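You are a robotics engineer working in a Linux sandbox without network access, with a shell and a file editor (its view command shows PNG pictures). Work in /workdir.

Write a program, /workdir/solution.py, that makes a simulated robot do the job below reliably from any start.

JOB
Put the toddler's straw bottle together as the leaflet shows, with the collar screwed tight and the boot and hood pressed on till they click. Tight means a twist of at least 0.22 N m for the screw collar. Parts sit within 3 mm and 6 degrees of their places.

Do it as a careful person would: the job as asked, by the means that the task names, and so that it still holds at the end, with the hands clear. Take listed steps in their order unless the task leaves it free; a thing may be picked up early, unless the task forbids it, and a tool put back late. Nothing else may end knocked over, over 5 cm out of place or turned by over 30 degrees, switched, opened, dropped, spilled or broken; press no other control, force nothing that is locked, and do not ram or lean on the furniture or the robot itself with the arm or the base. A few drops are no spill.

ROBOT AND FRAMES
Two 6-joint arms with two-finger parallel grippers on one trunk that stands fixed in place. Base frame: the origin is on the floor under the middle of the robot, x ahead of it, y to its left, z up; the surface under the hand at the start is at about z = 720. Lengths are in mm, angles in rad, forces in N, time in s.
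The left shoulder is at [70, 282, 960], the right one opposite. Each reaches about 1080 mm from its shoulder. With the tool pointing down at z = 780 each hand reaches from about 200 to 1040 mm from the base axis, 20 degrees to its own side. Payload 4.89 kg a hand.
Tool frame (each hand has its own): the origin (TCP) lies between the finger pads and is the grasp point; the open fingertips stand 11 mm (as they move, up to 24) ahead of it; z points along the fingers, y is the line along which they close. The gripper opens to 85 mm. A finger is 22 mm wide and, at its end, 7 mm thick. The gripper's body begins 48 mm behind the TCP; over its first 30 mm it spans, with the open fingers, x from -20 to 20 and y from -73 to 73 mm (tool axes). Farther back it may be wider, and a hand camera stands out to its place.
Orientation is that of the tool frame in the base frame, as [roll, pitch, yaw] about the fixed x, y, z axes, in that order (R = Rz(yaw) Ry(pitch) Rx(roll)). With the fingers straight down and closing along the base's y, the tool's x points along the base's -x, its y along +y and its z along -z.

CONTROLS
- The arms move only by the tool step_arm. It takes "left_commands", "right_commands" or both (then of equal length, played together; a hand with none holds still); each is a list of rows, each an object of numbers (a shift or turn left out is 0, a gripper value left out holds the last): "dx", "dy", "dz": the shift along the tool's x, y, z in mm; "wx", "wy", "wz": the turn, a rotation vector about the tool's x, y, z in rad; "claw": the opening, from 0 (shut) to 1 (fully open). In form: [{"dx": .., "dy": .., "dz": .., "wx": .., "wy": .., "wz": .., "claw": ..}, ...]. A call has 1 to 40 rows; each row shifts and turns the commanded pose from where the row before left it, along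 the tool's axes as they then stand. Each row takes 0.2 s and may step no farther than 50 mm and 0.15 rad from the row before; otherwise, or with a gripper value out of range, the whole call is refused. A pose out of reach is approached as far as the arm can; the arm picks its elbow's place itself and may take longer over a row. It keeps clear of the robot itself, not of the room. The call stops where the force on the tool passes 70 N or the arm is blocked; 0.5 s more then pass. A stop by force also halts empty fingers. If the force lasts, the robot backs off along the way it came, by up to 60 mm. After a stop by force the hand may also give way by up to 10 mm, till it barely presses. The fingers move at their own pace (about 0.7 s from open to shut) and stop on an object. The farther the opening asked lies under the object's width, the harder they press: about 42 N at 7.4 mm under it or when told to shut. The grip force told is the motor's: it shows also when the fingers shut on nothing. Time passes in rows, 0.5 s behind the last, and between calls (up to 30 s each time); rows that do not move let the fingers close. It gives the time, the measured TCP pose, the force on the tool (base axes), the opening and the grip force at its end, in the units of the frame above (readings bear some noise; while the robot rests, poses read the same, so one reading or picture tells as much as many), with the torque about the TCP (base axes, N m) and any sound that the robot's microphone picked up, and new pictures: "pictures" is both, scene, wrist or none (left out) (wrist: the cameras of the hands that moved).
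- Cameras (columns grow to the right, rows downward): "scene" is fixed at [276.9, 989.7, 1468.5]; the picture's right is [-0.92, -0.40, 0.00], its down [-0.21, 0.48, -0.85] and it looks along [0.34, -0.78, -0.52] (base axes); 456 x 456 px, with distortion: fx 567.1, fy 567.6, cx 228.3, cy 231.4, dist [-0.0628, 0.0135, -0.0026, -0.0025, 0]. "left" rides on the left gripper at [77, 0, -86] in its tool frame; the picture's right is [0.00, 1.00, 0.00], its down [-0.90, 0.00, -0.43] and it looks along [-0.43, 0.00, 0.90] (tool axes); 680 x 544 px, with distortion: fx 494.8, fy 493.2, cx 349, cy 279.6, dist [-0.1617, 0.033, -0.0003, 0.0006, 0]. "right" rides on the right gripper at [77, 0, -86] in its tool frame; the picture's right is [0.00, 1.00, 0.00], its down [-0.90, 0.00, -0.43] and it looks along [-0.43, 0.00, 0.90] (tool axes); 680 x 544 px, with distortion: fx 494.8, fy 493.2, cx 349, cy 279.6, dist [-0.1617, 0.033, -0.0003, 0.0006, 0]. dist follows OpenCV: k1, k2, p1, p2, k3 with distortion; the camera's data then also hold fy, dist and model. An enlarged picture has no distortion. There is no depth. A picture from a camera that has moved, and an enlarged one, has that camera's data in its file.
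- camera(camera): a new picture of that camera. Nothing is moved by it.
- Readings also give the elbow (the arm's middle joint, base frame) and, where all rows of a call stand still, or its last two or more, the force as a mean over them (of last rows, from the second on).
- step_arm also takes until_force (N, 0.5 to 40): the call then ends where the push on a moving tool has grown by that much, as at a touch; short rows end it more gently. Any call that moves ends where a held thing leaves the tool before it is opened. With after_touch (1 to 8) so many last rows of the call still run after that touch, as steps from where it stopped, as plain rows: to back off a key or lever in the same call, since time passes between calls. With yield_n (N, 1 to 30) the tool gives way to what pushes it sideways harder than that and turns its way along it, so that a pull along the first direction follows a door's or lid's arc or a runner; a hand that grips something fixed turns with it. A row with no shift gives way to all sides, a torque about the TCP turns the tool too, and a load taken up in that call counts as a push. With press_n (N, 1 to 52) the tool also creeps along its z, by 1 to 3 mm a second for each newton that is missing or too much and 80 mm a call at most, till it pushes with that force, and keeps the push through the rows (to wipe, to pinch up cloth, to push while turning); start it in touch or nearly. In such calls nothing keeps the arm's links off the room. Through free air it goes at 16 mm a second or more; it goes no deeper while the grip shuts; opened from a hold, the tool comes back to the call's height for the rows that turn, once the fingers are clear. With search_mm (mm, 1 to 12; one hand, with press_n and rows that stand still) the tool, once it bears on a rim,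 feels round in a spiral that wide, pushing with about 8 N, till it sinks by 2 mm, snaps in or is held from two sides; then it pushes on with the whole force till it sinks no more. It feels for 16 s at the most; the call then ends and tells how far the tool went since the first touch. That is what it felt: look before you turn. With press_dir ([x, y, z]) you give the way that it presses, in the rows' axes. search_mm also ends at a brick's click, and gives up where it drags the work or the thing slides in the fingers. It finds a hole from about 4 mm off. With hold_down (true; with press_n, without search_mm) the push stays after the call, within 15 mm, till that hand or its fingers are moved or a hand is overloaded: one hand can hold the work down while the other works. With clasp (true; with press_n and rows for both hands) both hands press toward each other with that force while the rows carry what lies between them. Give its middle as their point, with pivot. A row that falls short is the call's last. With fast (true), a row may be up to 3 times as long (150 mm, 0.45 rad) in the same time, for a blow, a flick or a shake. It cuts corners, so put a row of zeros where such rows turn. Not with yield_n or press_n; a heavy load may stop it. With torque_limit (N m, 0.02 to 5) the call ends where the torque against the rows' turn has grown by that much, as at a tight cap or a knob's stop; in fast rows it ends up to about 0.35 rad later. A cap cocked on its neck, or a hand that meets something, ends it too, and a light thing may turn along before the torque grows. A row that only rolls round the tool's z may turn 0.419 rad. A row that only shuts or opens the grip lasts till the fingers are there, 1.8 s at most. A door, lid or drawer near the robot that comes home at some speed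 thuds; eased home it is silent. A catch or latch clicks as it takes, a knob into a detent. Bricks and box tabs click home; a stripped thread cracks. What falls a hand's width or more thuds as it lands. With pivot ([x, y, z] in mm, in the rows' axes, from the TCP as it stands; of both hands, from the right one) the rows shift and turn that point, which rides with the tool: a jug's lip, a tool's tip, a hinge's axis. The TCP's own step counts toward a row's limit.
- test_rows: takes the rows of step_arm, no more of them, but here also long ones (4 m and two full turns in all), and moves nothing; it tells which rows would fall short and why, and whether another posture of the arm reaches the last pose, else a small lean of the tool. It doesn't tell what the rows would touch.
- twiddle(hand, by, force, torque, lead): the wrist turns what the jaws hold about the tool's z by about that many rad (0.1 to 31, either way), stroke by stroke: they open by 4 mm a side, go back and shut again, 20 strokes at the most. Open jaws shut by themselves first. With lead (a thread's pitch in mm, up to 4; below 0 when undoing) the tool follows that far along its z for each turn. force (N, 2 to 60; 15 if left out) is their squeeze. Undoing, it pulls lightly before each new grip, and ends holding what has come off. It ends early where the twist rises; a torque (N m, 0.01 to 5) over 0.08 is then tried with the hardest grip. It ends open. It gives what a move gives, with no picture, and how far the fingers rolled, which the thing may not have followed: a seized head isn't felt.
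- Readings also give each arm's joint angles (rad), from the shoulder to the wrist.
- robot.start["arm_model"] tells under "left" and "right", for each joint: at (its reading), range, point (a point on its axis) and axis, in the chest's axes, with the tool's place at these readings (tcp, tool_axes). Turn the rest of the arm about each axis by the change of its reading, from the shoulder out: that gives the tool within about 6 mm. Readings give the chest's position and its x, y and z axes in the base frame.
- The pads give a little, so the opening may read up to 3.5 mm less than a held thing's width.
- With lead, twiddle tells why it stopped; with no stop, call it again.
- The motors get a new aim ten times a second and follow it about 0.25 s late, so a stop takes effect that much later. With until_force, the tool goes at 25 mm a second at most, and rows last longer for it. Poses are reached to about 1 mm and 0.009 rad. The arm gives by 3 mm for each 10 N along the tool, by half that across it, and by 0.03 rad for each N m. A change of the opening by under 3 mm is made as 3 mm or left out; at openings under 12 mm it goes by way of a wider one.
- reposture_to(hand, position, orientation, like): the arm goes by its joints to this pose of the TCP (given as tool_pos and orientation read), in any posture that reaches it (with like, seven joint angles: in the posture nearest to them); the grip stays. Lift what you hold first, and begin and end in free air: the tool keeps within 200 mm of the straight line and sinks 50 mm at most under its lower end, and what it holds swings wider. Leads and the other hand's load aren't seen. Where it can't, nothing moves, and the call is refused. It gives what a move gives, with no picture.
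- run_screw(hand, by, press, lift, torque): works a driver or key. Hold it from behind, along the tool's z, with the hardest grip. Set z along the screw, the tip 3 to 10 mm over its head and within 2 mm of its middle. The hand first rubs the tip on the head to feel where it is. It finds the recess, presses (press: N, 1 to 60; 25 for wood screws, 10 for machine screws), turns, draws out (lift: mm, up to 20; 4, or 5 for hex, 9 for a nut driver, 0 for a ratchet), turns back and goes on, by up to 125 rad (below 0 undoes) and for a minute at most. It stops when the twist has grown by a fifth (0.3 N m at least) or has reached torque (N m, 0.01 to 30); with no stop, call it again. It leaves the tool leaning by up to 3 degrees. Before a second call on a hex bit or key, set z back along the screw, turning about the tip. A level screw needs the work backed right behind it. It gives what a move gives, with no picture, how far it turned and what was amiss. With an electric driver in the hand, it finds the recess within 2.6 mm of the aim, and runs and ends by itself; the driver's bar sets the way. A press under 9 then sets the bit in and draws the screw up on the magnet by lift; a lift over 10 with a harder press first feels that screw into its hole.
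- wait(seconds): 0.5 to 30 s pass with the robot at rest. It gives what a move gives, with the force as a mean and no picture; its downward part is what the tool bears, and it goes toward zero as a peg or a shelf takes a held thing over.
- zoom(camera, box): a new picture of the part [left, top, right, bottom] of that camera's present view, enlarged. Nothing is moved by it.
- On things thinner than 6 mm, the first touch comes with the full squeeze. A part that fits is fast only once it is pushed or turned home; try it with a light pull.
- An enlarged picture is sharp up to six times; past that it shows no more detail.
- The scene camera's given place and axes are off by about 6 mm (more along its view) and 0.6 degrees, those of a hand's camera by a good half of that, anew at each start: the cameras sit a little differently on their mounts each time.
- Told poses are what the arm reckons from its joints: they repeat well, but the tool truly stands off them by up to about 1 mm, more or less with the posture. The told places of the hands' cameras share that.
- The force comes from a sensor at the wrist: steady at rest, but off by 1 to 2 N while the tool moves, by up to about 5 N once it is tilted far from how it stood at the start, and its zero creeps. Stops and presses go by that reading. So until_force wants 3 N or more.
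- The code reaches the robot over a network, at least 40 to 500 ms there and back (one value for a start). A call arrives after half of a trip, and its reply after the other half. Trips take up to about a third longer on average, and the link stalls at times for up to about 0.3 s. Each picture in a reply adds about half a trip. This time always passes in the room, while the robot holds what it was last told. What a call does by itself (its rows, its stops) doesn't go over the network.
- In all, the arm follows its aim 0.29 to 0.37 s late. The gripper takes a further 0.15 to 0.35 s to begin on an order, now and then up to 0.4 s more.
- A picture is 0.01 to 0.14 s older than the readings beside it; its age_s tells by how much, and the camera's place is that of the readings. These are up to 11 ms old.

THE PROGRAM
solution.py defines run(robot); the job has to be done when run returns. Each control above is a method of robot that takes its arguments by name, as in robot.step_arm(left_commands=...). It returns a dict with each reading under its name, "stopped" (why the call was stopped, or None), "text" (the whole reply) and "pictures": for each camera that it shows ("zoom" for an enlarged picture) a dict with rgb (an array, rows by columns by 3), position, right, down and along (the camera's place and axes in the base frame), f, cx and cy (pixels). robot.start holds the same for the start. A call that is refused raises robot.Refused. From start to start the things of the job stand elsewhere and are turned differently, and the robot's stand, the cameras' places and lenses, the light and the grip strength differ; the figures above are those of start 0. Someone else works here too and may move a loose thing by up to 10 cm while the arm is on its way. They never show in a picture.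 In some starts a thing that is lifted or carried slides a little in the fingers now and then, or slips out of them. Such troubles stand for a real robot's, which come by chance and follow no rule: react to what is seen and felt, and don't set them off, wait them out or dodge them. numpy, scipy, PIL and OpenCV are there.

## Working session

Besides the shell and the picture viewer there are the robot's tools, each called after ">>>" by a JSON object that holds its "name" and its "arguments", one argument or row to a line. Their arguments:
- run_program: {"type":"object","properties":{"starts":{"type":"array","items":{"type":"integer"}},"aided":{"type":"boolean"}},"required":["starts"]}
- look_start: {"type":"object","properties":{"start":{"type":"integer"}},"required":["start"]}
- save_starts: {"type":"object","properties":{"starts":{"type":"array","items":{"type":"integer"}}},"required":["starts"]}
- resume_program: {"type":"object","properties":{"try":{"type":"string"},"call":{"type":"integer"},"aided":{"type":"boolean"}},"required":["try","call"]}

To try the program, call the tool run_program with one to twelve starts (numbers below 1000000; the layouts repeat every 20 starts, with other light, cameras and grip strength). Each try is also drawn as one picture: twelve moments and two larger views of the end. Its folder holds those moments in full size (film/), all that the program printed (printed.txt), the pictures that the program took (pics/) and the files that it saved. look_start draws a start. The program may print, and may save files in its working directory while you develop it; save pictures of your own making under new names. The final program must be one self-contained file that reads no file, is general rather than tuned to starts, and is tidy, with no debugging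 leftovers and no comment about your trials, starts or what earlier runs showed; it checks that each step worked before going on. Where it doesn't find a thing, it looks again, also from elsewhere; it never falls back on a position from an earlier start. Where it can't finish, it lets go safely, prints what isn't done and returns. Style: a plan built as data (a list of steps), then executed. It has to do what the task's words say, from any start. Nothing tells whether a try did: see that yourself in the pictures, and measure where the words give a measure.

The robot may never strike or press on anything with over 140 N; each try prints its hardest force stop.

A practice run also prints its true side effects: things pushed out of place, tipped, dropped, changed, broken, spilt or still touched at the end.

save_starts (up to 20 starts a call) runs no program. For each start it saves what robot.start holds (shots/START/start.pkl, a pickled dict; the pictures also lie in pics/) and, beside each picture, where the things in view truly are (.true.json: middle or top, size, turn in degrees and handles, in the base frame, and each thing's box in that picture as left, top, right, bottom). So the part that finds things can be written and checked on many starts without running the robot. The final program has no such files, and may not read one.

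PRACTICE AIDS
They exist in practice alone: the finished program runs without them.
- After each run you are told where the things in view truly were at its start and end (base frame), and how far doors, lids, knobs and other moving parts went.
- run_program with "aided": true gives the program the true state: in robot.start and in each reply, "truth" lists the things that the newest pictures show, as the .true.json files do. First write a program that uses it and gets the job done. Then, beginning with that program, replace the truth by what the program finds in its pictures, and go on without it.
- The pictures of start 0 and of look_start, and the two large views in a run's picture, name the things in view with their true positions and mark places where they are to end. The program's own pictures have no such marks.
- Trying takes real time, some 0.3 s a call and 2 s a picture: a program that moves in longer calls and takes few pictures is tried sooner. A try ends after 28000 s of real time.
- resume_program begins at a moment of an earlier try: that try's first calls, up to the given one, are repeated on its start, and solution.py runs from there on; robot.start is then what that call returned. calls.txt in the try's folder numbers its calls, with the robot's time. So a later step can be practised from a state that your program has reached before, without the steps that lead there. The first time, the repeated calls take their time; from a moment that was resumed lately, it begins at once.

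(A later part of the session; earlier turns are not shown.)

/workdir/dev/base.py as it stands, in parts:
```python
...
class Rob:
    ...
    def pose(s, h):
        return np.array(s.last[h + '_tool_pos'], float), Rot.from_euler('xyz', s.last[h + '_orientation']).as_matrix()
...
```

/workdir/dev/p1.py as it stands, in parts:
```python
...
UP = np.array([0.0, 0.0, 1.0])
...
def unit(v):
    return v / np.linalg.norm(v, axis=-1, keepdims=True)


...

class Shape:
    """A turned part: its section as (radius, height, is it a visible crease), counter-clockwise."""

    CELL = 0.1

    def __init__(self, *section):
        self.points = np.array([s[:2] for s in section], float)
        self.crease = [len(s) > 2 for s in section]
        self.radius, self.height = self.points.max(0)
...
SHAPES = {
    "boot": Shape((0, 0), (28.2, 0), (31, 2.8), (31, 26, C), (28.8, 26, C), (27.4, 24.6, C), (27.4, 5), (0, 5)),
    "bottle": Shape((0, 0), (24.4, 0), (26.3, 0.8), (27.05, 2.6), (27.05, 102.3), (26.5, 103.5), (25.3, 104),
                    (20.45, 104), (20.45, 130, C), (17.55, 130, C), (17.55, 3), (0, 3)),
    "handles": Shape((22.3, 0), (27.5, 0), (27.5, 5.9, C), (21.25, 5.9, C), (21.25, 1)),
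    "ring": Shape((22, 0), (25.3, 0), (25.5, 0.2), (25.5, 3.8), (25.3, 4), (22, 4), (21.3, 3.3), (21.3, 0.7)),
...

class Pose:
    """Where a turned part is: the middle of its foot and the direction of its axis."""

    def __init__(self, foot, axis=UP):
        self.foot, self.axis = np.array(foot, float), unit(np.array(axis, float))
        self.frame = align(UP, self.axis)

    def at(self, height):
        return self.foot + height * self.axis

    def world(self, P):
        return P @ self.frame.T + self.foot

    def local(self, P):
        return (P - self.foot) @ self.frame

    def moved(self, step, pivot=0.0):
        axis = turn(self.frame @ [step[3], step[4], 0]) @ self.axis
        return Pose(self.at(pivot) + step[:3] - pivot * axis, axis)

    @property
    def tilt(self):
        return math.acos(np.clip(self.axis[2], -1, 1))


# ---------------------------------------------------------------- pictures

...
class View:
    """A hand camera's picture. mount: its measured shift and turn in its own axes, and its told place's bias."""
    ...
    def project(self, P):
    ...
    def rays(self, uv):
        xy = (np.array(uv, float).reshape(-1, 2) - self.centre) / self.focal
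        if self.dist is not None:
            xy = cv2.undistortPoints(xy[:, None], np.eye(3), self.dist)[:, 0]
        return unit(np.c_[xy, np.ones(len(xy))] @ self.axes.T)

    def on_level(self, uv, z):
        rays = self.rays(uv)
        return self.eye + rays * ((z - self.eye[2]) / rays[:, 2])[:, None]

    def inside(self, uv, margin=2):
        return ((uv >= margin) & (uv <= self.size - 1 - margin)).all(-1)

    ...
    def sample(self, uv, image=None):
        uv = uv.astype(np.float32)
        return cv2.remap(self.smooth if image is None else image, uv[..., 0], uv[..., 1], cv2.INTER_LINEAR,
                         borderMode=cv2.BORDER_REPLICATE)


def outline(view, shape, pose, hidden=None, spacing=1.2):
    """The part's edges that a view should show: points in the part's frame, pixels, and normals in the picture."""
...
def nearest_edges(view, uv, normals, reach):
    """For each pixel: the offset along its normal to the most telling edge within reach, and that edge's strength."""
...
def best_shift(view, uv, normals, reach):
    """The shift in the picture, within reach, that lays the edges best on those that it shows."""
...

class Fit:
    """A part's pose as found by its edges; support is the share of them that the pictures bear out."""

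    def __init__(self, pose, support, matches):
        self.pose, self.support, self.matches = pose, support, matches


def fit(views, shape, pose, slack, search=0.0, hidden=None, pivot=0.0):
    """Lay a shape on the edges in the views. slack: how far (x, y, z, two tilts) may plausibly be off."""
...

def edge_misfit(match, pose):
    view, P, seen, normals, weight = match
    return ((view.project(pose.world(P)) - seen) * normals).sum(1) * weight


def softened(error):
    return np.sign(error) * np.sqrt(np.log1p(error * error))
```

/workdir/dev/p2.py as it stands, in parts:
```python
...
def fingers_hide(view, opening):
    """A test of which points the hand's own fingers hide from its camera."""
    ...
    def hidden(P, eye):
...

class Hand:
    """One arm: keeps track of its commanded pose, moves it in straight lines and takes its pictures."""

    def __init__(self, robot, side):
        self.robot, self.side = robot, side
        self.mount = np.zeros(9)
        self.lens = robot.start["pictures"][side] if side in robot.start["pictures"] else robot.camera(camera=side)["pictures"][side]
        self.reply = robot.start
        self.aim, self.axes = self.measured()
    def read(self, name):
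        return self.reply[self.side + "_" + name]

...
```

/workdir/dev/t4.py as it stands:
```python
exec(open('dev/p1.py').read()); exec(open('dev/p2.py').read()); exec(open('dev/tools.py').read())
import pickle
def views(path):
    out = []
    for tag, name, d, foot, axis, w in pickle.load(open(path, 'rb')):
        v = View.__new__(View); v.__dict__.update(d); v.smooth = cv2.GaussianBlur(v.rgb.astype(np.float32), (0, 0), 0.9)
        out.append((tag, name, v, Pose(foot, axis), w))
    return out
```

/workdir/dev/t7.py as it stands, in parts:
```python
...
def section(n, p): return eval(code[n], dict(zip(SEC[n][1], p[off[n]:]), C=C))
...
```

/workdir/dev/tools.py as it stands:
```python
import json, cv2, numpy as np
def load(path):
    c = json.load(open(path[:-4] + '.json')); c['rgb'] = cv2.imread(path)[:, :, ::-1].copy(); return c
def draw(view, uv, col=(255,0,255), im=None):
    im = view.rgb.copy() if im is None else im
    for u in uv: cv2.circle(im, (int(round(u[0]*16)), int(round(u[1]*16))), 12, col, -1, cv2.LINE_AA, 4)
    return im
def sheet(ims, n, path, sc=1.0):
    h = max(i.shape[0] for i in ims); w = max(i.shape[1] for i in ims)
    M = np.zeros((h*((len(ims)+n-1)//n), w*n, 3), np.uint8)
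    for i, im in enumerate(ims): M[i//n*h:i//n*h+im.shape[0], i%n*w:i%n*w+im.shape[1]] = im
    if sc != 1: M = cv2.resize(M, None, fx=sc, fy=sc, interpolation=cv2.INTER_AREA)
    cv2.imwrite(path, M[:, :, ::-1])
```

View /tmp/m.png

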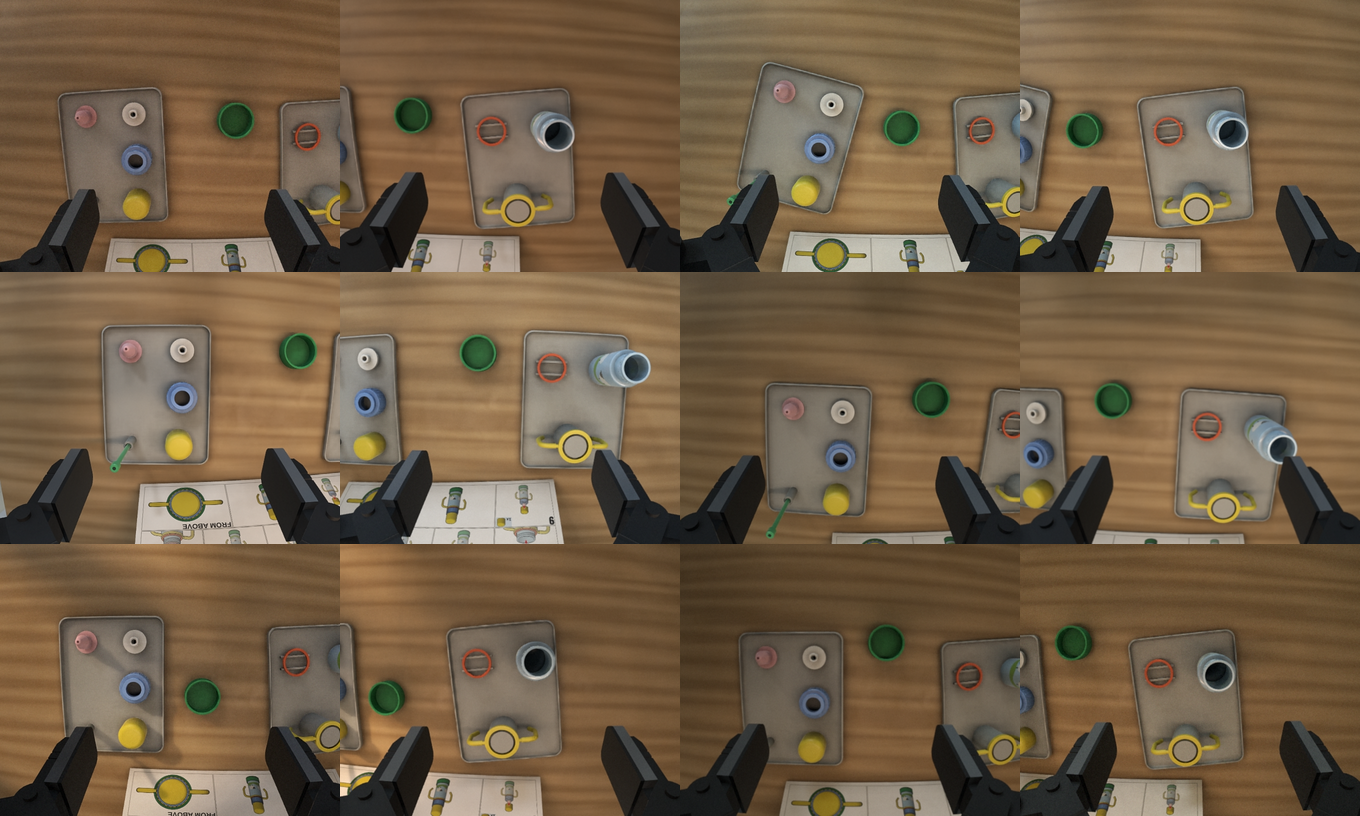

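```bash
cd /workdir && cat > dev/t9.py <<'EOF'
exec(open('dev/t4.py').read())
import glob
np.set_printoptions(suppress=True, precision=2, linewidth=200)
NAMES = dict(boot='bottle boot', bottle='toddler bottle', handles='handle ring', ring='neck ring', disc='straw disc', straw='valve straw', spout='drinking spout', collar='screw collar', hood='spout hood')
RZ = dict(boot=(15, 5), bottle=(19, 130), handles=(24.4, 6), ring=(23.6, 4), disc=(15, 15), straw=(4, 142), spout=(9, 31), collar=(16.5, 32), hood=(10, 43))
S = {}
for f in sorted(glob.glob('runs/018_*/data.pkl')):
    out, truth = pickle.load(open(f, 'rb')); tr = {t['name']: t for t in truth}
    for side, pic in out:
        v = View(pic)
        for n, full in NAMES.items():
            if (side == 'left') != (n in ('bottle', 'handles', 'ring')) and n != 'boot' or full not in tr: continue
            t = tr[full]; pose = Pose(t['centre'][:2] + [t['foot_top_z'][1] - SHAPES[n].height])
            F = fit([v], SHAPES[n], pose, [5, 5, 1, .002, .002], 6, fingers_hide(v, 85), SHAPES[n].height)
            a = np.linspace(0, 6.28, 40); r, z = RZ[n]
            c = np.median(v.sample(v.project(F.pose.world(np.c_[r * np.cos(a), r * np.sin(a), z + 0 * a]))[None])[0], 0)
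            S.setdefault(n, []).append(np.r_[np.log(c[0] / c[1]), np.log(c[2] / c[1]), c[1], F.support, np.linalg.norm(F.pose.foot[:2] - pose.foot[:2])])
        t = tr['lid parts tray' if side == 'right' else 'straw bottle tray']
        for n, P in (('tray', np.r_[t['centre'][0], t['centre'][1] - 45, 724]), ('wood', np.r_[540, t['centre'][1], 720])):
            c = v.sample(v.project(P)[None, None])[0, 0]; S.setdefault(n, []).append(np.r_[np.log(c[0] / c[1]), np.log(c[2] / c[1]), c[1], 0, 0])
for n, s in S.items(): s = np.array(s); print(f'{n:8}', np.median(s, 0), s.min(0), s.max(0))
EOF
python3 dev/t9.py
```

```text
boot     [-0.63 -0.62 70.01  0.73  2.79] [-0.75 -0.72 56.51  0.61  0.24] [-0.53 -0.55 91.54  0.78  7.48]
disc     [  0.07  -0.09 160.33   0.81   3.77] [  0.03  -0.19 127.12   0.75   2.93] [  0.15  -0.05 187.71   0.85   7.62]
straw    [ -0.55  -0.44 117.17   0.49   5.9 ] [-0.64 -0.56 24.03  0.09  2.91] [  0.32   0.03 146.6    0.71  10.47]
spout    [  0.29  -0.05 110.86   0.9    3.88] [ 0.24 -0.17 86.47  0.83  2.86] [  0.41  -0.01 126.85   0.96   6.25]
collar   [ -0.13   0.2  134.06   0.65   4.01] [ -0.17   0.11 103.67   0.56   2.82] [ -0.07   0.22 150.77   0.78   7.68]
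hood     [  0.17  -1.16 163.72   0.97   4.13] [  0.11  -1.24 131.94   0.77   2.93] [  0.23  -1.04 186.6    0.99   8.08]
tray     [  0.09  -0.12 120.22   0.     0.  ] [ 0.01 -0.2  95.79  0.    0.  ] [  0.15  -0.08 149.22   0.     0.  ]
wood     [ 0.24 -0.38 96.38  0.    0.  ] [ 0.16 -0.49 68.3   0.    0.  ] [  0.33  -0.32 123.22   0.     0.  ]
bottle   [ -0.03  -0.   164.26   0.87   2.7 ] [ -0.08  -0.04 137.29   0.69   1.43] [  0.03   0.03 196.09   0.94   6.41]
handles  [  0.18  -1.09 163.01   0.75   2.89] [  0.14  -1.15 138.54   0.61   1.27] [  0.23  -0.97 197.43   0.8    4.68]
ring     [ 0.76 -0.41 74.21  0.96  2.07] [ 0.69 -0.52 63.14  0.83  0.82] [ 0.8  -0.36 92.77  1.    6.73]
```

```bash
cd /workdir && mkdir -p src && python3 - <<'EOF'
s = open('dev/p1.py').read()
geo = s[s.index('# ----'):s.index('class Shape:')]
pose = s[s.index('class Pose:'):s.index('# ---------------------------------------------------------------- pictures')]
pose = pose.replace('''    @property
    def tilt(self):''', '''    def raised(self, height):
        return Pose(self.at(height), self.axis)

    def carried(self, origin, axes):
        """This pose, given in a frame, in the frame round that one."""
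        return Pose(origin + axes @ self.foot, axes @ self.axis)

    def seen_from(self, origin, axes):
        return Pose((self.foot - origin) @ axes, self.axis @ axes)

    @property
    def tilt(self):''')
head = '''"""Puts the toddler's straw bottle together as its leaflet shows.

Every part is a body of revolution. The hand cameras find a part by its colour and measure it by laying its known
section on the edges in a picture. Lengths are in mm, angles in rad, forces in N and torques in N m.
"""

import math
from dataclasses import dataclass
from functools import lru_cache

import cv2
import numpy as np
from scipy.optimize import least_squares
from scipy.spatial.transform import Rotation

'''
open('src/a_geometry.py', 'w').write(head + geo + pose.rstrip() + '\n\n\n')
EOF
cat > src/b_parts.py <<'EOF'
# ---------------------------------------------------------------- the parts

# Each colour is a range of log(R / B) and one of log(R B / G^2).
COLOURS = {
    "green": ((-0.6, 0.25), (-3.0, -0.6)),
    "yellow": ((0.8, 4.0), (-4.0, -0.55)),
    "red": ((0.8, 2.2), (0.12, 1.0)),
    "pink": ((0.05, 0.7), (0.1, 0.55)),
    "blue": ((-1.2, -0.12), (-0.12, 0.3)),
    "pale blue": ((-0.7, 0.06), (-0.3, 0.1)),
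    "white": ((-0.2, 0.42), (-0.15, 0.1)),
}


@dataclass(frozen=True)
class Part:
    colour: str
    section: tuple  # (radius, height[, "crease"]), counter-clockwise
    seat: float  # height of its foot over the boot's in the finished bottle
    rests: tuple  # heights over the table at which it may stand while loose
    mark: tuple  # (height, radius) of its most telling patch of colour
    grip: tuple = ()  # (height of the fingertips over its foot, width there, squeeze)
    proud: float = 0.0  # how far it stands over its seat till it is pressed or screwed home
    hang: tuple = (0.0, 0.0)  # (depth, radius) of what hangs below its foot


C = "crease"
PARTS = {
    "boot": Part("green", ((0, 0), (28.2, 0), (31, 2.8), (31, 26, C), (28.8, 26, C), (27.4, 24.6, C), (27.4, 5),
                           (0, 5)), seat=0, rests=(0, 4), mark=(15, 31)),
    "bottle": Part("pale blue", ((0, 0), (24.4, 0), (26.3, 0.8), (27.05, 2.6), (27.05, 102.3), (26.5, 103.5),
                                 (25.3, 104), (20.45, 104), (20.45, 130, C), (17.55, 130, C), (17.55, 3), (0, 3)),
                   seat=5, rests=(4, 0), mark=(105, 27), grip=(106, 41, 10), proud=1.3),
    "handles": Part("yellow", ((22.3, 0), (27.5, 0), (27.5, 5.9, C), (21.25, 5.9, C), (21.25, 1)),
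                    seat=109, rests=(66,), mark=(3, 33), grip=(-1, 55, 5), hang=(58, 61)),
    "ring": Part("red", ((22, 0), (25.3, 0), (25.5, 0.2), (25.5, 3.8), (25.3, 4), (22, 4), (21.3, 3.3), (21.3, 0.7)),
                 seat=115, rests=(12, 4, 0), mark=(2, 32), grip=(0, 6.5, 6.5)),
    "disc": Part("white", ((4.15, 0), (15, 0), (16.8, 2.9), (16.8, 12), (20.3, 12), (20.3, 14.75, C), (8, 14.75),
                           (8, 23.9), (6.9, 25), (5.4, 25, C), (4.15, 23.75, C)),
                 seat=123, rests=(4, 0), mark=(15, 20), grip=(16, 16, 5)),
    "straw": Part("green", ((0, 0), (3.5, 0), (3.5, 129.8), (6, 129.8), (6, 140.8), (4.9, 142), (2.45, 142, C),
                            (2.45, 141), (0, 141)), seat=18, rests=(4,), mark=(136, 7), grip=(131, 12, 5)),
    "spout": Part("pink", ((9, 0), (20.3, 0), (20.3, 2.85, C), (12, 2.85), (12, 23.3), (5.6, 40.5), (3.95, 42.2),
                           (2, 42.2, C), (2, 30), (9, 22)), seat=138, rests=(4, 0), mark=(12, 20), grip=(6, 24, 5)),
    "collar": Part("blue", ((21, 0), (26.05, 0), (26.05, 24.7), (24.85, 25.9), (19.55, 25.9), (19.55, 30.9, C),
                            (18.6, 32), (13.2, 32, C), (13.2, 22.6), (21, 22.6)),
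                   seat=119, rests=(4, 0), mark=(18, 28), grip=(8, 52, 10), proud=8),
    "hood": Part("yellow", ((20, 0), (23.6, 0), (23.6, 33.6), (23.3, 36), (22.35, 38.3), (20.85, 40.2), (18.9, 41.7),
                            (16.7, 42.6), (14.25, 43), (0, 43), (0, 41), (20, 38)),
                 seat=145, rests=(4, 0), mark=(22, 24), grip=(12, 47, 5), proud=1.2),
}


class Shape:
    """Parts on one axis, each at its height. Those shown give edges and faces; all of them hide what lies behind."""

    CELL = 0.1

    def __init__(self, layers, shown):
        sections = {name: np.array([p[:2] for p in PARTS[name].section]) + [0.0, z] for name, z in layers}
        self.layers = layers
        self.shown = {name: sections[name] for name in shown}
        self.radius, self.height = np.vstack(list(sections.values())).max(0)
        self.floor = min(z for _, z in layers) - 2.0
        solid = np.zeros((int((self.height - self.floor) / self.CELL) + 21, int(self.radius / self.CELL) + 21), np.uint8)
        for points in sections.values():
            cv2.fillPoly(solid, [np.round((points - [0, self.floor]) / self.CELL).astype(np.int32)], 1)
        self.solid = cv2.erode(solid, np.ones((5, 5), np.uint8)) > 0

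    def hides(self, P, eye, reach=None):
        """Which points, in the shape's frame, lie behind it."""
        steps = np.r_[0.4:4:0.4, 4:reach or math.hypot(self.height - self.floor, 2 * self.radius):1.0]
        Q = P[:, None] + unit(eye - P)[:, None] * steps[:, None]
        col = (np.hypot(Q[..., 0], Q[..., 1]) / self.CELL).astype(int).clip(0, self.solid.shape[1] - 1)
        row = ((Q[..., 2] - self.floor) / self.CELL).astype(int).clip(0, self.solid.shape[0] - 1)
        return self.solid[row, col].any(1)

    def sides(self):
        """Each side of each shown section: part, corner's index, corner, run, and its normal and the last one's."""
        for name, points in self.shown.items():
            runs = np.roll(points, -1, 0) - points
            normals = unit(runs[:, ::-1] * [1, -1])
            for i in range(len(points)):
                yield PARTS[name], i, points[i], runs[i], normals[i], normals[i - 1]

    def edges(self, eye, spacing=1.2):
        """Points and tangents of the creases and outlines that show from eye, in the shape's frame."""
        eye_r, eye_angle = math.hypot(eye[0], eye[1]) + 1e-6, math.atan2(eye[1], eye[0])
        points, tangents = [], []
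        for part, i, (r, z), run, normal, last_normal in self.sides():
            if r > 0:
                a = np.linspace(0, 2 * math.pi, max(20, int(2 * math.pi * r / spacing)), endpoint=False)
                before, after = (n[0] * (eye_r * np.cos(a - eye_angle) - r) + n[1] * (eye[2] - z) > 0
                                 for n in (last_normal, normal))
                a = a[(before != after) | (before & (len(part.section[i]) > 2))]
                points.append(np.c_[r * np.cos(a), r * np.sin(a), z + 0 * a])
                tangents.append(np.c_[-np.sin(a), np.cos(a), 0 * a])
            length = np.linalg.norm(run)
            if normal[0] > 0.1 and length > 2.5:
                cosine = (r - normal[1] * (eye[2] - z) / normal[0]) / eye_r
                if abs(cosine) < 1:
                    count = max(1, int(length / spacing * math.sqrt(eye_r / np.linalg.norm(eye - [0, 0, z]))))
                    line = [r, z] + run * ((np.arange(count) + 0.5) / count)[:, None]
                    for a in (eye_angle - math.acos(cosine), eye_angle + math.acos(cosine)):
                        spread = np.array([[math.cos(a), math.sin(a), 0], [0, 0, 1]])
                        points.append(line @ spread)
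                        tangents.append(np.tile(run / length @ spread, (count, 1)))
        P, T = np.vstack(points), np.vstack(tangents)
        visible = ~self.hides(P, eye)
        return P[visible], T[visible]

    def faces(self, eye):
        """Points on the outer faces that show from eye, with the area that each stands for and its colour."""
        a = np.linspace(0, 2 * math.pi, 36, endpoint=False)
        out = np.c_[np.cos(a), np.sin(a), 0 * a]
        points, areas, colours = [], [], []
        for part, _, corner, run, normal, _ in self.sides():
            count = math.ceil(np.linalg.norm(run) / 6)
            for r, z in corner + run * ((np.arange(count) + 0.5) / count)[:, None]:
                P = r * out + z * UP
                facing = (unit(eye - P) * (normal[0] * out + normal[1] * UP)).sum(1)
                points.append(P)
                areas.append(facing * r * np.linalg.norm(run) / count * (normal[0] > -0.1))
                colours += [part.colour] * len(P)
        P, area = np.vstack(points), np.concatenate(areas)
        visible = area > 0
        visible[visible] = ~self.hides(P[visible], eye)
        return P[visible], area[visible], np.array(colours)[visible]


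@lru_cache(maxsize=64)
def shape_of(layers, shown=None):
    return Shape(layers, shown or tuple(name for name, _ in layers))


def alone(name):
    return shape_of(((name, 0.0),))


EOF
python3 - <<'EOF'
s = open('/workdir/dev/p1.py').read()
pic = s[s.index('# ---------------------------------------------------------------- pictures'):]
a = pic.index('class Fit:'); b = pic.index('def edge_misfit')
pic = pic[:a] + '''def has_colour(rgb, colour):
    r, g, b = np.moveaxis(np.log(rgb + 3.0), -1, 0)
    (cool, warm), (greenish, rosy) = COLOURS[colour]
    return (r - b > cool) & (r - b < warm) & (r + b - 2 * g > greenish) & (r + b - 2 * g < rosy)


def colour_fill(view, shape, pose, hidden=None):
    """The share of the shape's visible faces that the picture shows in their colour."""
    P, area, colours = shape.faces(pose.local(view.eye))
    uv = view.project(pose.world(P))
    keep = view.inside(uv)
    if hidden is not None and keep.any():
        keep &= ~hidden(pose.world(P), view.eye)
    if not keep.any():
        return 0.0
    rgb, area, colours = view.sample(uv[None, keep])[0], area[keep], colours[keep]
    return sum(area[(colours == c) & has_colour(rgb, c)].sum() for c in set(colours)) / area.sum()


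@dataclass
class Fit:
    """A pose as found by its edges, with the shares of its edges and of its colour that the pictures bear out."""

    pose: Pose
    support: float = 0.0
    fill: float = 0.0
    matches: tuple = ()

    @property
    def score(self):
        return self.support * min(1.0, self.fill / 0.5)

    @property
    def sure(self):
        return self.score > 0.66


def fit(views, shape, pose, slack, search=0.0, hidden=None):
    """Lay a shape on the edges in the views. slack: how far (x, y, z, two tilts) may plausibly be off."""
    slack = np.array(slack, float)
    pivot = 0.9 * max(points[:, 1].max() for points in shape.shown.values())
    if search:
        view = views[0]
        _, uv, normals = outline(view, shape, pose, hidden)
        if len(uv) < 20:
            return Fit(pose)
        anchor = pose.at(pivot)
        seen = view.project(anchor) + best_shift(view, uv, normals, search * view.scale(anchor))
        ray = view.rays(seen)[0]
        across = np.eye(3) - np.outer(ray, ray)
        weight = np.diag(0.01 / slack[:3] ** 2)
        pose = Pose(pose.foot + np.linalg.solve(across + weight, across @ (view.eye - anchor)), pose.axis)
    start, step = pose, np.zeros(5)
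    for reach in (1.6, 1.0, 0.7, 0.5, 0.35, 0.35):
        matches, good, count = [], 0, 0
        for view in views:
            P, uv, normals = outline(view, shape, pose, hidden)
            if len(P) < 20:
                continue
            scale = view.scale(pose.at(pivot))
            offset, strength = nearest_edges(view, uv, normals, max(reach * scale, 1.5))
            weight = np.sqrt(np.clip((strength - 1.0) / 8.0, 0, 1)) / max(0.3 * reach * scale, 0.5)
            matches.append((view, P, uv + normals * offset[:, None], normals, weight))
            good += np.sum((strength > 2.0) & (np.abs(offset) < max(0.3 * scale, 0.8)))
            count += len(P)
        if not matches:
            return Fit(pose)

        def misfit(x):
            trial = start.moved(x, pivot)
            return np.concatenate([softened(edge_misfit(m, trial)) for m in matches] + [3 * x / slack])

        step = least_squares(misfit, step, x_scale=[1, 1, 1, 0.02, 0.02], max_nfev=8, method="lm").x
        pose = start.moved(step, pivot)
    return Fit(pose, good / count, colour_fill(views[0], shape, pose, hidden), tuple(matches))


''' + pic[b:] + '''

def patches(view, name, level, count=4):
    """The places on a level where a wide picture shows most of a part's colour, in a patch of its size."""
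    part = PARTS[name]
    mask = has_colour(view.smooth, part.colour)
    size = 0.6 * part.mark[1] * view.focal[0] / max(view.eye[2] - level, 100.0)
    if part.colour == "white":
        grey = view.rgb[..., 1]
        mask &= view.smooth[..., 1] > 1.12 * cv2.medianBlur(grey, 2 * int(3 * size) + 1)
    mask = mask.astype(np.float32)
    blob = cv2.GaussianBlur(mask, (0, 0), size) - 0.7 * cv2.GaussianBlur(mask, (0, 0), 2.2 * size)
    rows, cols = np.nonzero((blob >= cv2.dilate(blob, np.ones((int(3 * size),) * 2))) & (blob > 0.03))
    uv = np.c_[cols, rows][np.argsort(-blob[rows, cols])[:count]]
    if len(uv) == 0:
        return []
    return [P for P, ray in zip(view.on_level(uv, level), view.rays(uv)) if ray[2] < -0.3]


def sightings(view, shape, floor, hidden):
    """Where a wide picture may show a shape standing on a level, the likeliest first."""
    fits = []
    for name, z in shape.layers[-3:]:
        height, radius = PARTS[name].mark
        for P in patches(view, name, floor + z + height):
            fits.append(fit([view], shape, Pose([P[0], P[1], floor]), [30, 30, 2, 0.003, 0.003], max(radius, 12), hidden))
    return sorted((f for f in fits if f.score > 0.3), key=lambda f: -f.score)


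'''
open('/workdir/src/c_pictures.py', 'w').write(pic)
EOF
cat > dev/u1.py <<'EOF'
import glob, pickle, time
for f in 'a_geometry b_parts c_pictures'.split(): exec(open(f'src/{f}.py').read())
s = open('dev/p2.py').read(); exec(s[:s.index('class Hand')])
np.set_printoptions(suppress=True, precision=2, linewidth=200)
NAMES = dict(boot='bottle boot', bottle='toddler bottle', handles='handle ring', ring='neck ring', disc='straw disc', straw='valve straw', spout='drinking spout', collar='screw collar', hood='spout hood')
S = {}; t0 = time.time()
for f in sorted(glob.glob('runs/018_*/data.pkl')):
    out, truth = pickle.load(open(f, 'rb')); tr = {t['name']: t for t in truth}
    for side, pic in out:
        v = View(pic)
        for n, full in NAMES.items():
            if full not in tr: continue
            t = tr[full]; F = sightings(v, alone(n), 720 + PARTS[n].rests[0], fingers_hide(v, 85))
            ok = [np.linalg.norm(x.pose.foot[:2] - t['centre'][:2]) < 11 for x in F]
            mine = (side == 'left') == (n in ('bottle', 'handles', 'ring')) or n == 'boot'
            S.setdefault(n, [[], [], []])
            if mine: S[n][0].append(max([x.score for x, o in zip(F, ok) if o], default=0)); S[n][2].append(max([x.fill for x, o in zip(F, ok) if o], default=0))
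            S[n][1].append(max([x.score for x, o in zip(F, ok) if not o], default=0))
for n, (a, b, c) in S.items(): print(f'{n:8} true', np.sort(a)[:6], 'fill', np.sort(c)[:3], 'false', np.sort(b)[-4:])
print(time.time() - t0)
EOF
python3 dev/u1.py
```

```text
boot     true [0.66 0.67 0.68 0.69 0.69 0.7 ] fill [0.85 0.94 0.95] false [0 0 0 0]
bottle   true [0.75 0.79 0.82 0.84 0.88 0.88] fill [0.65 0.75 0.77] false [0.   0.34 0.38 0.44]
handles  true [0.63 0.73 0.75 0.75 0.75 0.77] fill [0.76 0.89 0.91] false [0.32 0.34 0.35 0.54]
ring     true [0.87 0.92 0.96 0.97 0.98 0.98] fill [0.92 0.94 0.95] false [0 0 0 0]
disc     true [0.76 0.76 0.8  0.8  0.81 0.81] fill [1. 1. 1.] false [0.65 0.66 0.66 0.72]
straw    true [0. 0. 0. 0. 0. 0.] fill [0. 0. 0.] false [0.42 0.44 0.46 0.54]
spout    true [0.84 0.86 0.88 0.89 0.9  0.9 ] fill [1. 1. 1.] false [0.   0.   0.   0.31]
collar   true [0.   0.64 0.65 0.65 0.66 0.7 ] fill [0.   0.7  0.94] false [0.35 0.41 0.44 0.49]
hood     true [0.88 0.9  0.92 0.95 0.96 0.97] fill [0.82 0.83 0.84] false [0.61 0.63 0.67 0.7 ]
49.35693335533142
```

```bash
cd /workdir; ls; ls src dev runs; cat src/a_geometry.py src/b_parts.py
```

```text
dev
mont.py
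pics
runs
shots
solution.py
src
start0
dev:
base.py
bundle.pkl
dbg.py
e1.py
e2.py
e3.py
e4.py
m0.py
meas.py
p1.py
p2.py
r10.py
r11.py
r12.py
r13.py
r14.py
r15.py
r4.py
r5.py
r6.py
r7.py
r8.py
r9.py
t1.py
t2.py
t3.py
t4.py
t5.py
t6.py
t7.py
t8.py
t9.py
tools.py
u1.py
vis.py

runs:
002_start4
003_start0
004_start0
005_start0
006_start0
007_start0
008_start0
009_start0
010_start0
011_start0
012_start0
013_start0
014_start0
015_start0
016_start0
017_start0
018_start1
018_start10
018_start11
018_start12
018_start2
018_start3
018_start4
018_start5
018_start6
018_start7
018_start8
018_start9

src:
a_geometry.py
b_parts.py
c_pictures.py
"""Puts the toddler's straw bottle together as its leaflet shows.

Every part is a body of revolution. The hand cameras find a part by its colour and measure it by laying its known
section on the edges in a picture. Lengths are in mm, angles in rad, forces in N and torques in N m.
"""

import math
from dataclasses import dataclass
from functools import lru_cache

import cv2
import numpy as np
from scipy.optimize import least_squares
from scipy.spatial.transform import Rotation

# ---------------------------------------------------------------- geometry

UP = np.array([0.0, 0.0, 1.0])


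def turn(vector):
    return Rotation.from_rotvec(vector).as_matrix()


def turn_vector(matrix):
    return Rotation.from_matrix(matrix).as_rotvec()


def unit(v):
    return v / np.linalg.norm(v, axis=-1, keepdims=True)


def align(a, b):
    """The shortest rotation that takes the direction a to b."""
    cross = np.cross(a, b)
    size = np.linalg.norm(cross)
    if size < 1e-9:
        return np.eye(3) if a @ b > 0 else turn(math.pi * unit(np.cross(a, [0.6, 0.8, 0.1])))
    return turn(cross / size * math.atan2(size, a @ b))


def fingers_down(yaw=0.0, lean=0.0):
    """Tool axes with the fingers down, leaned away from the camera's side and turned about the vertical."""
    return turn([0, 0, yaw]) @ turn([0, -lean, 0]) @ np.diag([-1.0, 1.0, -1.0])


class Pose:
    """Where a turned part is: the middle of its foot and the direction of its axis."""

    def __init__(self, foot, axis=UP):
        self.foot, self.axis = np.array(foot, float), unit(np.array(axis, float))
        self.frame = align(UP, self.axis)

    def at(self, height):
        return self.foot + height * self.axis

    def world(self, P):
        return P @ self.frame.T + self.foot

    def local(self, P):
        return (P - self.foot) @ self.frame

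    def moved(self, step, pivot=0.0):
        axis = turn(self.frame @ [step[3], step[4], 0]) @ self.axis
        return Pose(self.at(pivot) + step[:3] - pivot * axis, axis)

    def raised(self, height):
        return Pose(self.at(height), self.axis)

    def carried(self, origin, axes):
        """This pose, given in a frame, in the frame round that one."""
        return Pose(origin + axes @ self.foot, axes @ self.axis)

    def seen_from(self, origin, axes):
        return Pose((self.foot - origin) @ axes, self.axis @ axes)

    @property
    def tilt(self):
        return math.acos(np.clip(self.axis[2], -1, 1))


# ---------------------------------------------------------------- the parts

# Each colour is a range of log(R / B) and one of log(R B / G^2).
COLOURS = {
    "green": ((-0.6, 0.25), (-3.0, -0.6)),
    "yellow": ((0.8, 4.0), (-4.0, -0.55)),
    "red": ((0.8, 2.2), (0.12, 1.0)),
    "pink": ((0.05, 0.7), (0.1, 0.55)),
    "blue": ((-1.2, -0.12), (-0.12, 0.3)),
    "pale blue": ((-0.7, 0.06), (-0.3, 0.1)),
    "white": ((-0.2, 0.42), (-0.15, 0.1)),
}


@dataclass(frozen=True)
class Part:
    colour: str
    section: tuple  # (radius, height[, "crease"]), counter-clockwise
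    seat: float  # height of its foot over the boot's in the finished bottle
    rests: tuple  # heights over the table at which it may stand while loose
    mark: tuple  # (height, radius) of its most telling patch of colour
    grip: tuple = ()  # (height of the fingertips over its foot, width there, squeeze)
    proud: float = 0.0  # how far it stands over its seat till it is pressed or screwed home
    hang: tuple = (0.0, 0.0)  # (depth, radius) of what hangs below its foot


C = "crease"
PARTS = {
    "boot": Part("green", ((0, 0), (28.2, 0), (31, 2.8), (31, 26, C), (28.8, 26, C), (27.4, 24.6, C), (27.4, 5),
                           (0, 5)), seat=0, rests=(0, 4), mark=(15, 31)),
    "bottle": Part("pale blue", ((0, 0), (24.4, 0), (26.3, 0.8), (27.05, 2.6), (27.05, 102.3), (26.5, 103.5),
                                 (25.3, 104), (20.45, 104), (20.45, 130, C), (17.55, 130, C), (17.55, 3), (0, 3)),
                   seat=5, rests=(4, 0), mark=(105, 27), grip=(106, 41, 10), proud=1.3),
    "handles": Part("yellow", ((22.3, 0), (27.5, 0), (27.5, 5.9, C), (21.25, 5.9, C), (21.25, 1)),
                    seat=109, rests=(66,), mark=(3, 33), grip=(-1, 55, 5), hang=(58, 61)),
    "ring": Part("red", ((22, 0), (25.3, 0), (25.5, 0.2), (25.5, 3.8), (25.3, 4), (22, 4), (21.3, 3.3), (21.3, 0.7)),
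                 seat=115, rests=(12, 4, 0), mark=(2, 32), grip=(0, 6.5, 6.5)),
    "disc": Part("white", ((4.15, 0), (15, 0), (16.8, 2.9), (16.8, 12), (20.3, 12), (20.3, 14.75, C), (8, 14.75),
                           (8, 23.9), (6.9, 25), (5.4, 25, C), (4.15, 23.75, C)),
                 seat=123, rests=(4, 0), mark=(15, 20), grip=(16, 16, 5)),
    "straw": Part("green", ((0, 0), (3.5, 0), (3.5, 129.8), (6, 129.8), (6, 140.8), (4.9, 142), (2.45, 142, C),
                            (2.45, 141), (0, 141)), seat=18, rests=(4,), mark=(136, 7), grip=(131, 12, 5)),
    "spout": Part("pink", ((9, 0), (20.3, 0), (20.3, 2.85, C), (12, 2.85), (12, 23.3), (5.6, 40.5), (3.95, 42.2),
                           (2, 42.2, C), (2, 30), (9, 22)), seat=138, rests=(4, 0), mark=(12, 20), grip=(6, 24, 5)),
    "collar": Part("blue", ((21, 0), (26.05, 0), (26.05, 24.7), (24.85, 25.9), (19.55, 25.9), (19.55, 30.9, C),
                            (18.6, 32), (13.2, 32, C), (13.2, 22.6), (21, 22.6)),
                   seat=119, rests=(4, 0), mark=(18, 28), grip=(8, 52, 10), proud=8),
    "hood": Part("yellow", ((20, 0), (23.6, 0), (23.6, 33.6), (23.3, 36), (22.35, 38.3), (20.85, 40.2), (18.9, 41.7),
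                            (16.7, 42.6), (14.25, 43), (0, 43), (0, 41), (20, 38)),
                 seat=145, rests=(4, 0), mark=(22, 24), grip=(12, 47, 5), proud=1.2),
}


class Shape:
    """Parts on one axis, each at its height. Those shown give edges and faces; all of them hide what lies behind."""

    CELL = 0.1

    def __init__(self, layers, shown):
        sections = {name: np.array([p[:2] for p in PARTS[name].section]) + [0.0, z] for name, z in layers}
        self.layers = layers
        self.shown = {name: sections[name] for name in shown}
        self.radius, self.height = np.vstack(list(sections.values())).max(0)
        self.floor = min(z for _, z in layers) - 2.0
        solid = np.zeros((int((self.height - self.floor) / self.CELL) + 21, int(self.radius / self.CELL) + 21), np.uint8)
        for points in sections.values():
            cv2.fillPoly(solid, [np.round((points - [0, self.floor]) / self.CELL).astype(np.int32)], 1)
        self.solid = cv2.erode(solid, np.ones((5, 5), np.uint8)) > 0

    def hides(self, P, eye, reach=None):
        """Which points, in the shape's frame, lie behind it."""
        steps = np.r_[0.4:4:0.4, 4:reach or math.hypot(self.height - self.floor, 2 * self.radius):1.0]
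        Q = P[:, None] + unit(eye - P)[:, None] * steps[:, None]
        col = (np.hypot(Q[..., 0], Q[..., 1]) / self.CELL).astype(int).clip(0, self.solid.shape[1] - 1)
        row = ((Q[..., 2] - self.floor) / self.CELL).astype(int).clip(0, self.solid.shape[0] - 1)
        return self.solid[row, col].any(1)

    def sides(self):
        """Each side of each shown section: part, corner's index, corner, run, and its normal and the last one's."""
        for name, points in self.shown.items():
            runs = np.roll(points, -1, 0) - points
            normals = unit(runs[:, ::-1] * [1, -1])
            for i in range(len(points)):
                yield PARTS[name], i, points[i], runs[i], normals[i], normals[i - 1]

    def edges(self, eye, spacing=1.2):
        """Points and tangents of the creases and outlines that show from eye, in the shape's frame."""
        eye_r, eye_angle = math.hypot(eye[0], eye[1]) + 1e-6, math.atan2(eye[1], eye[0])
        points, tangents = [], []
        for part, i, (r, z), run, normal, last_normal in self.sides():
            if r > 0:
                a = np.linspace(0, 2 * math.pi, max(20, int(2 * math.pi * r / spacing)), endpoint=False)
                before, after = (n[0] * (eye_r * np.cos(a - eye_angle) - r) + n[1] * (eye[2] - z) > 0
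                                 for n in (last_normal, normal))
                a = a[(before != after) | (before & (len(part.section[i]) > 2))]
                points.append(np.c_[r * np.cos(a), r * np.sin(a), z + 0 * a])
                tangents.append(np.c_[-np.sin(a), np.cos(a), 0 * a])
            length = np.linalg.norm(run)
            if normal[0] > 0.1 and length > 2.5:
                cosine = (r - normal[1] * (eye[2] - z) / normal[0]) / eye_r
                if abs(cosine) < 1:
                    count = max(1, int(length / spacing * math.sqrt(eye_r / np.linalg.norm(eye - [0, 0, z]))))
                    line = [r, z] + run * ((np.arange(count) + 0.5) / count)[:, None]
                    for a in (eye_angle - math.acos(cosine), eye_angle + math.acos(cosine)):
                        spread = np.array([[math.cos(a), math.sin(a), 0], [0, 0, 1]])
                        points.append(line @ spread)
                        tangents.append(np.tile(run / length @ spread, (count, 1)))
        P, T = np.vstack(points), np.vstack(tangents)
        visible = ~self.hides(P, eye)
        return P[visible], T[visible]

    def faces(self, eye):
        """Points on the outer faces that show from eye, with the area that each stands for and its colour."""
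        a = np.linspace(0, 2 * math.pi, 36, endpoint=False)
        out = np.c_[np.cos(a), np.sin(a), 0 * a]
        points, areas, colours = [], [], []
        for part, _, corner, run, normal, _ in self.sides():
            count = math.ceil(np.linalg.norm(run) / 6)
            for r, z in corner + run * ((np.arange(count) + 0.5) / count)[:, None]:
                P = r * out + z * UP
                facing = (unit(eye - P) * (normal[0] * out + normal[1] * UP)).sum(1)
                points.append(P)
                areas.append(facing * r * np.linalg.norm(run) / count * (normal[0] > -0.1))
                colours += [part.colour] * len(P)
        P, area = np.vstack(points), np.concatenate(areas)
        visible = area > 0
        visible[visible] = ~self.hides(P[visible], eye)
        return P[visible], area[visible], np.array(colours)[visible]


@lru_cache(maxsize=64)
def shape_of(layers, shown=None):
    return Shape(layers, shown or tuple(name for name, _ in layers))


def alone(name):
    return shape_of(((name, 0.0),))
```

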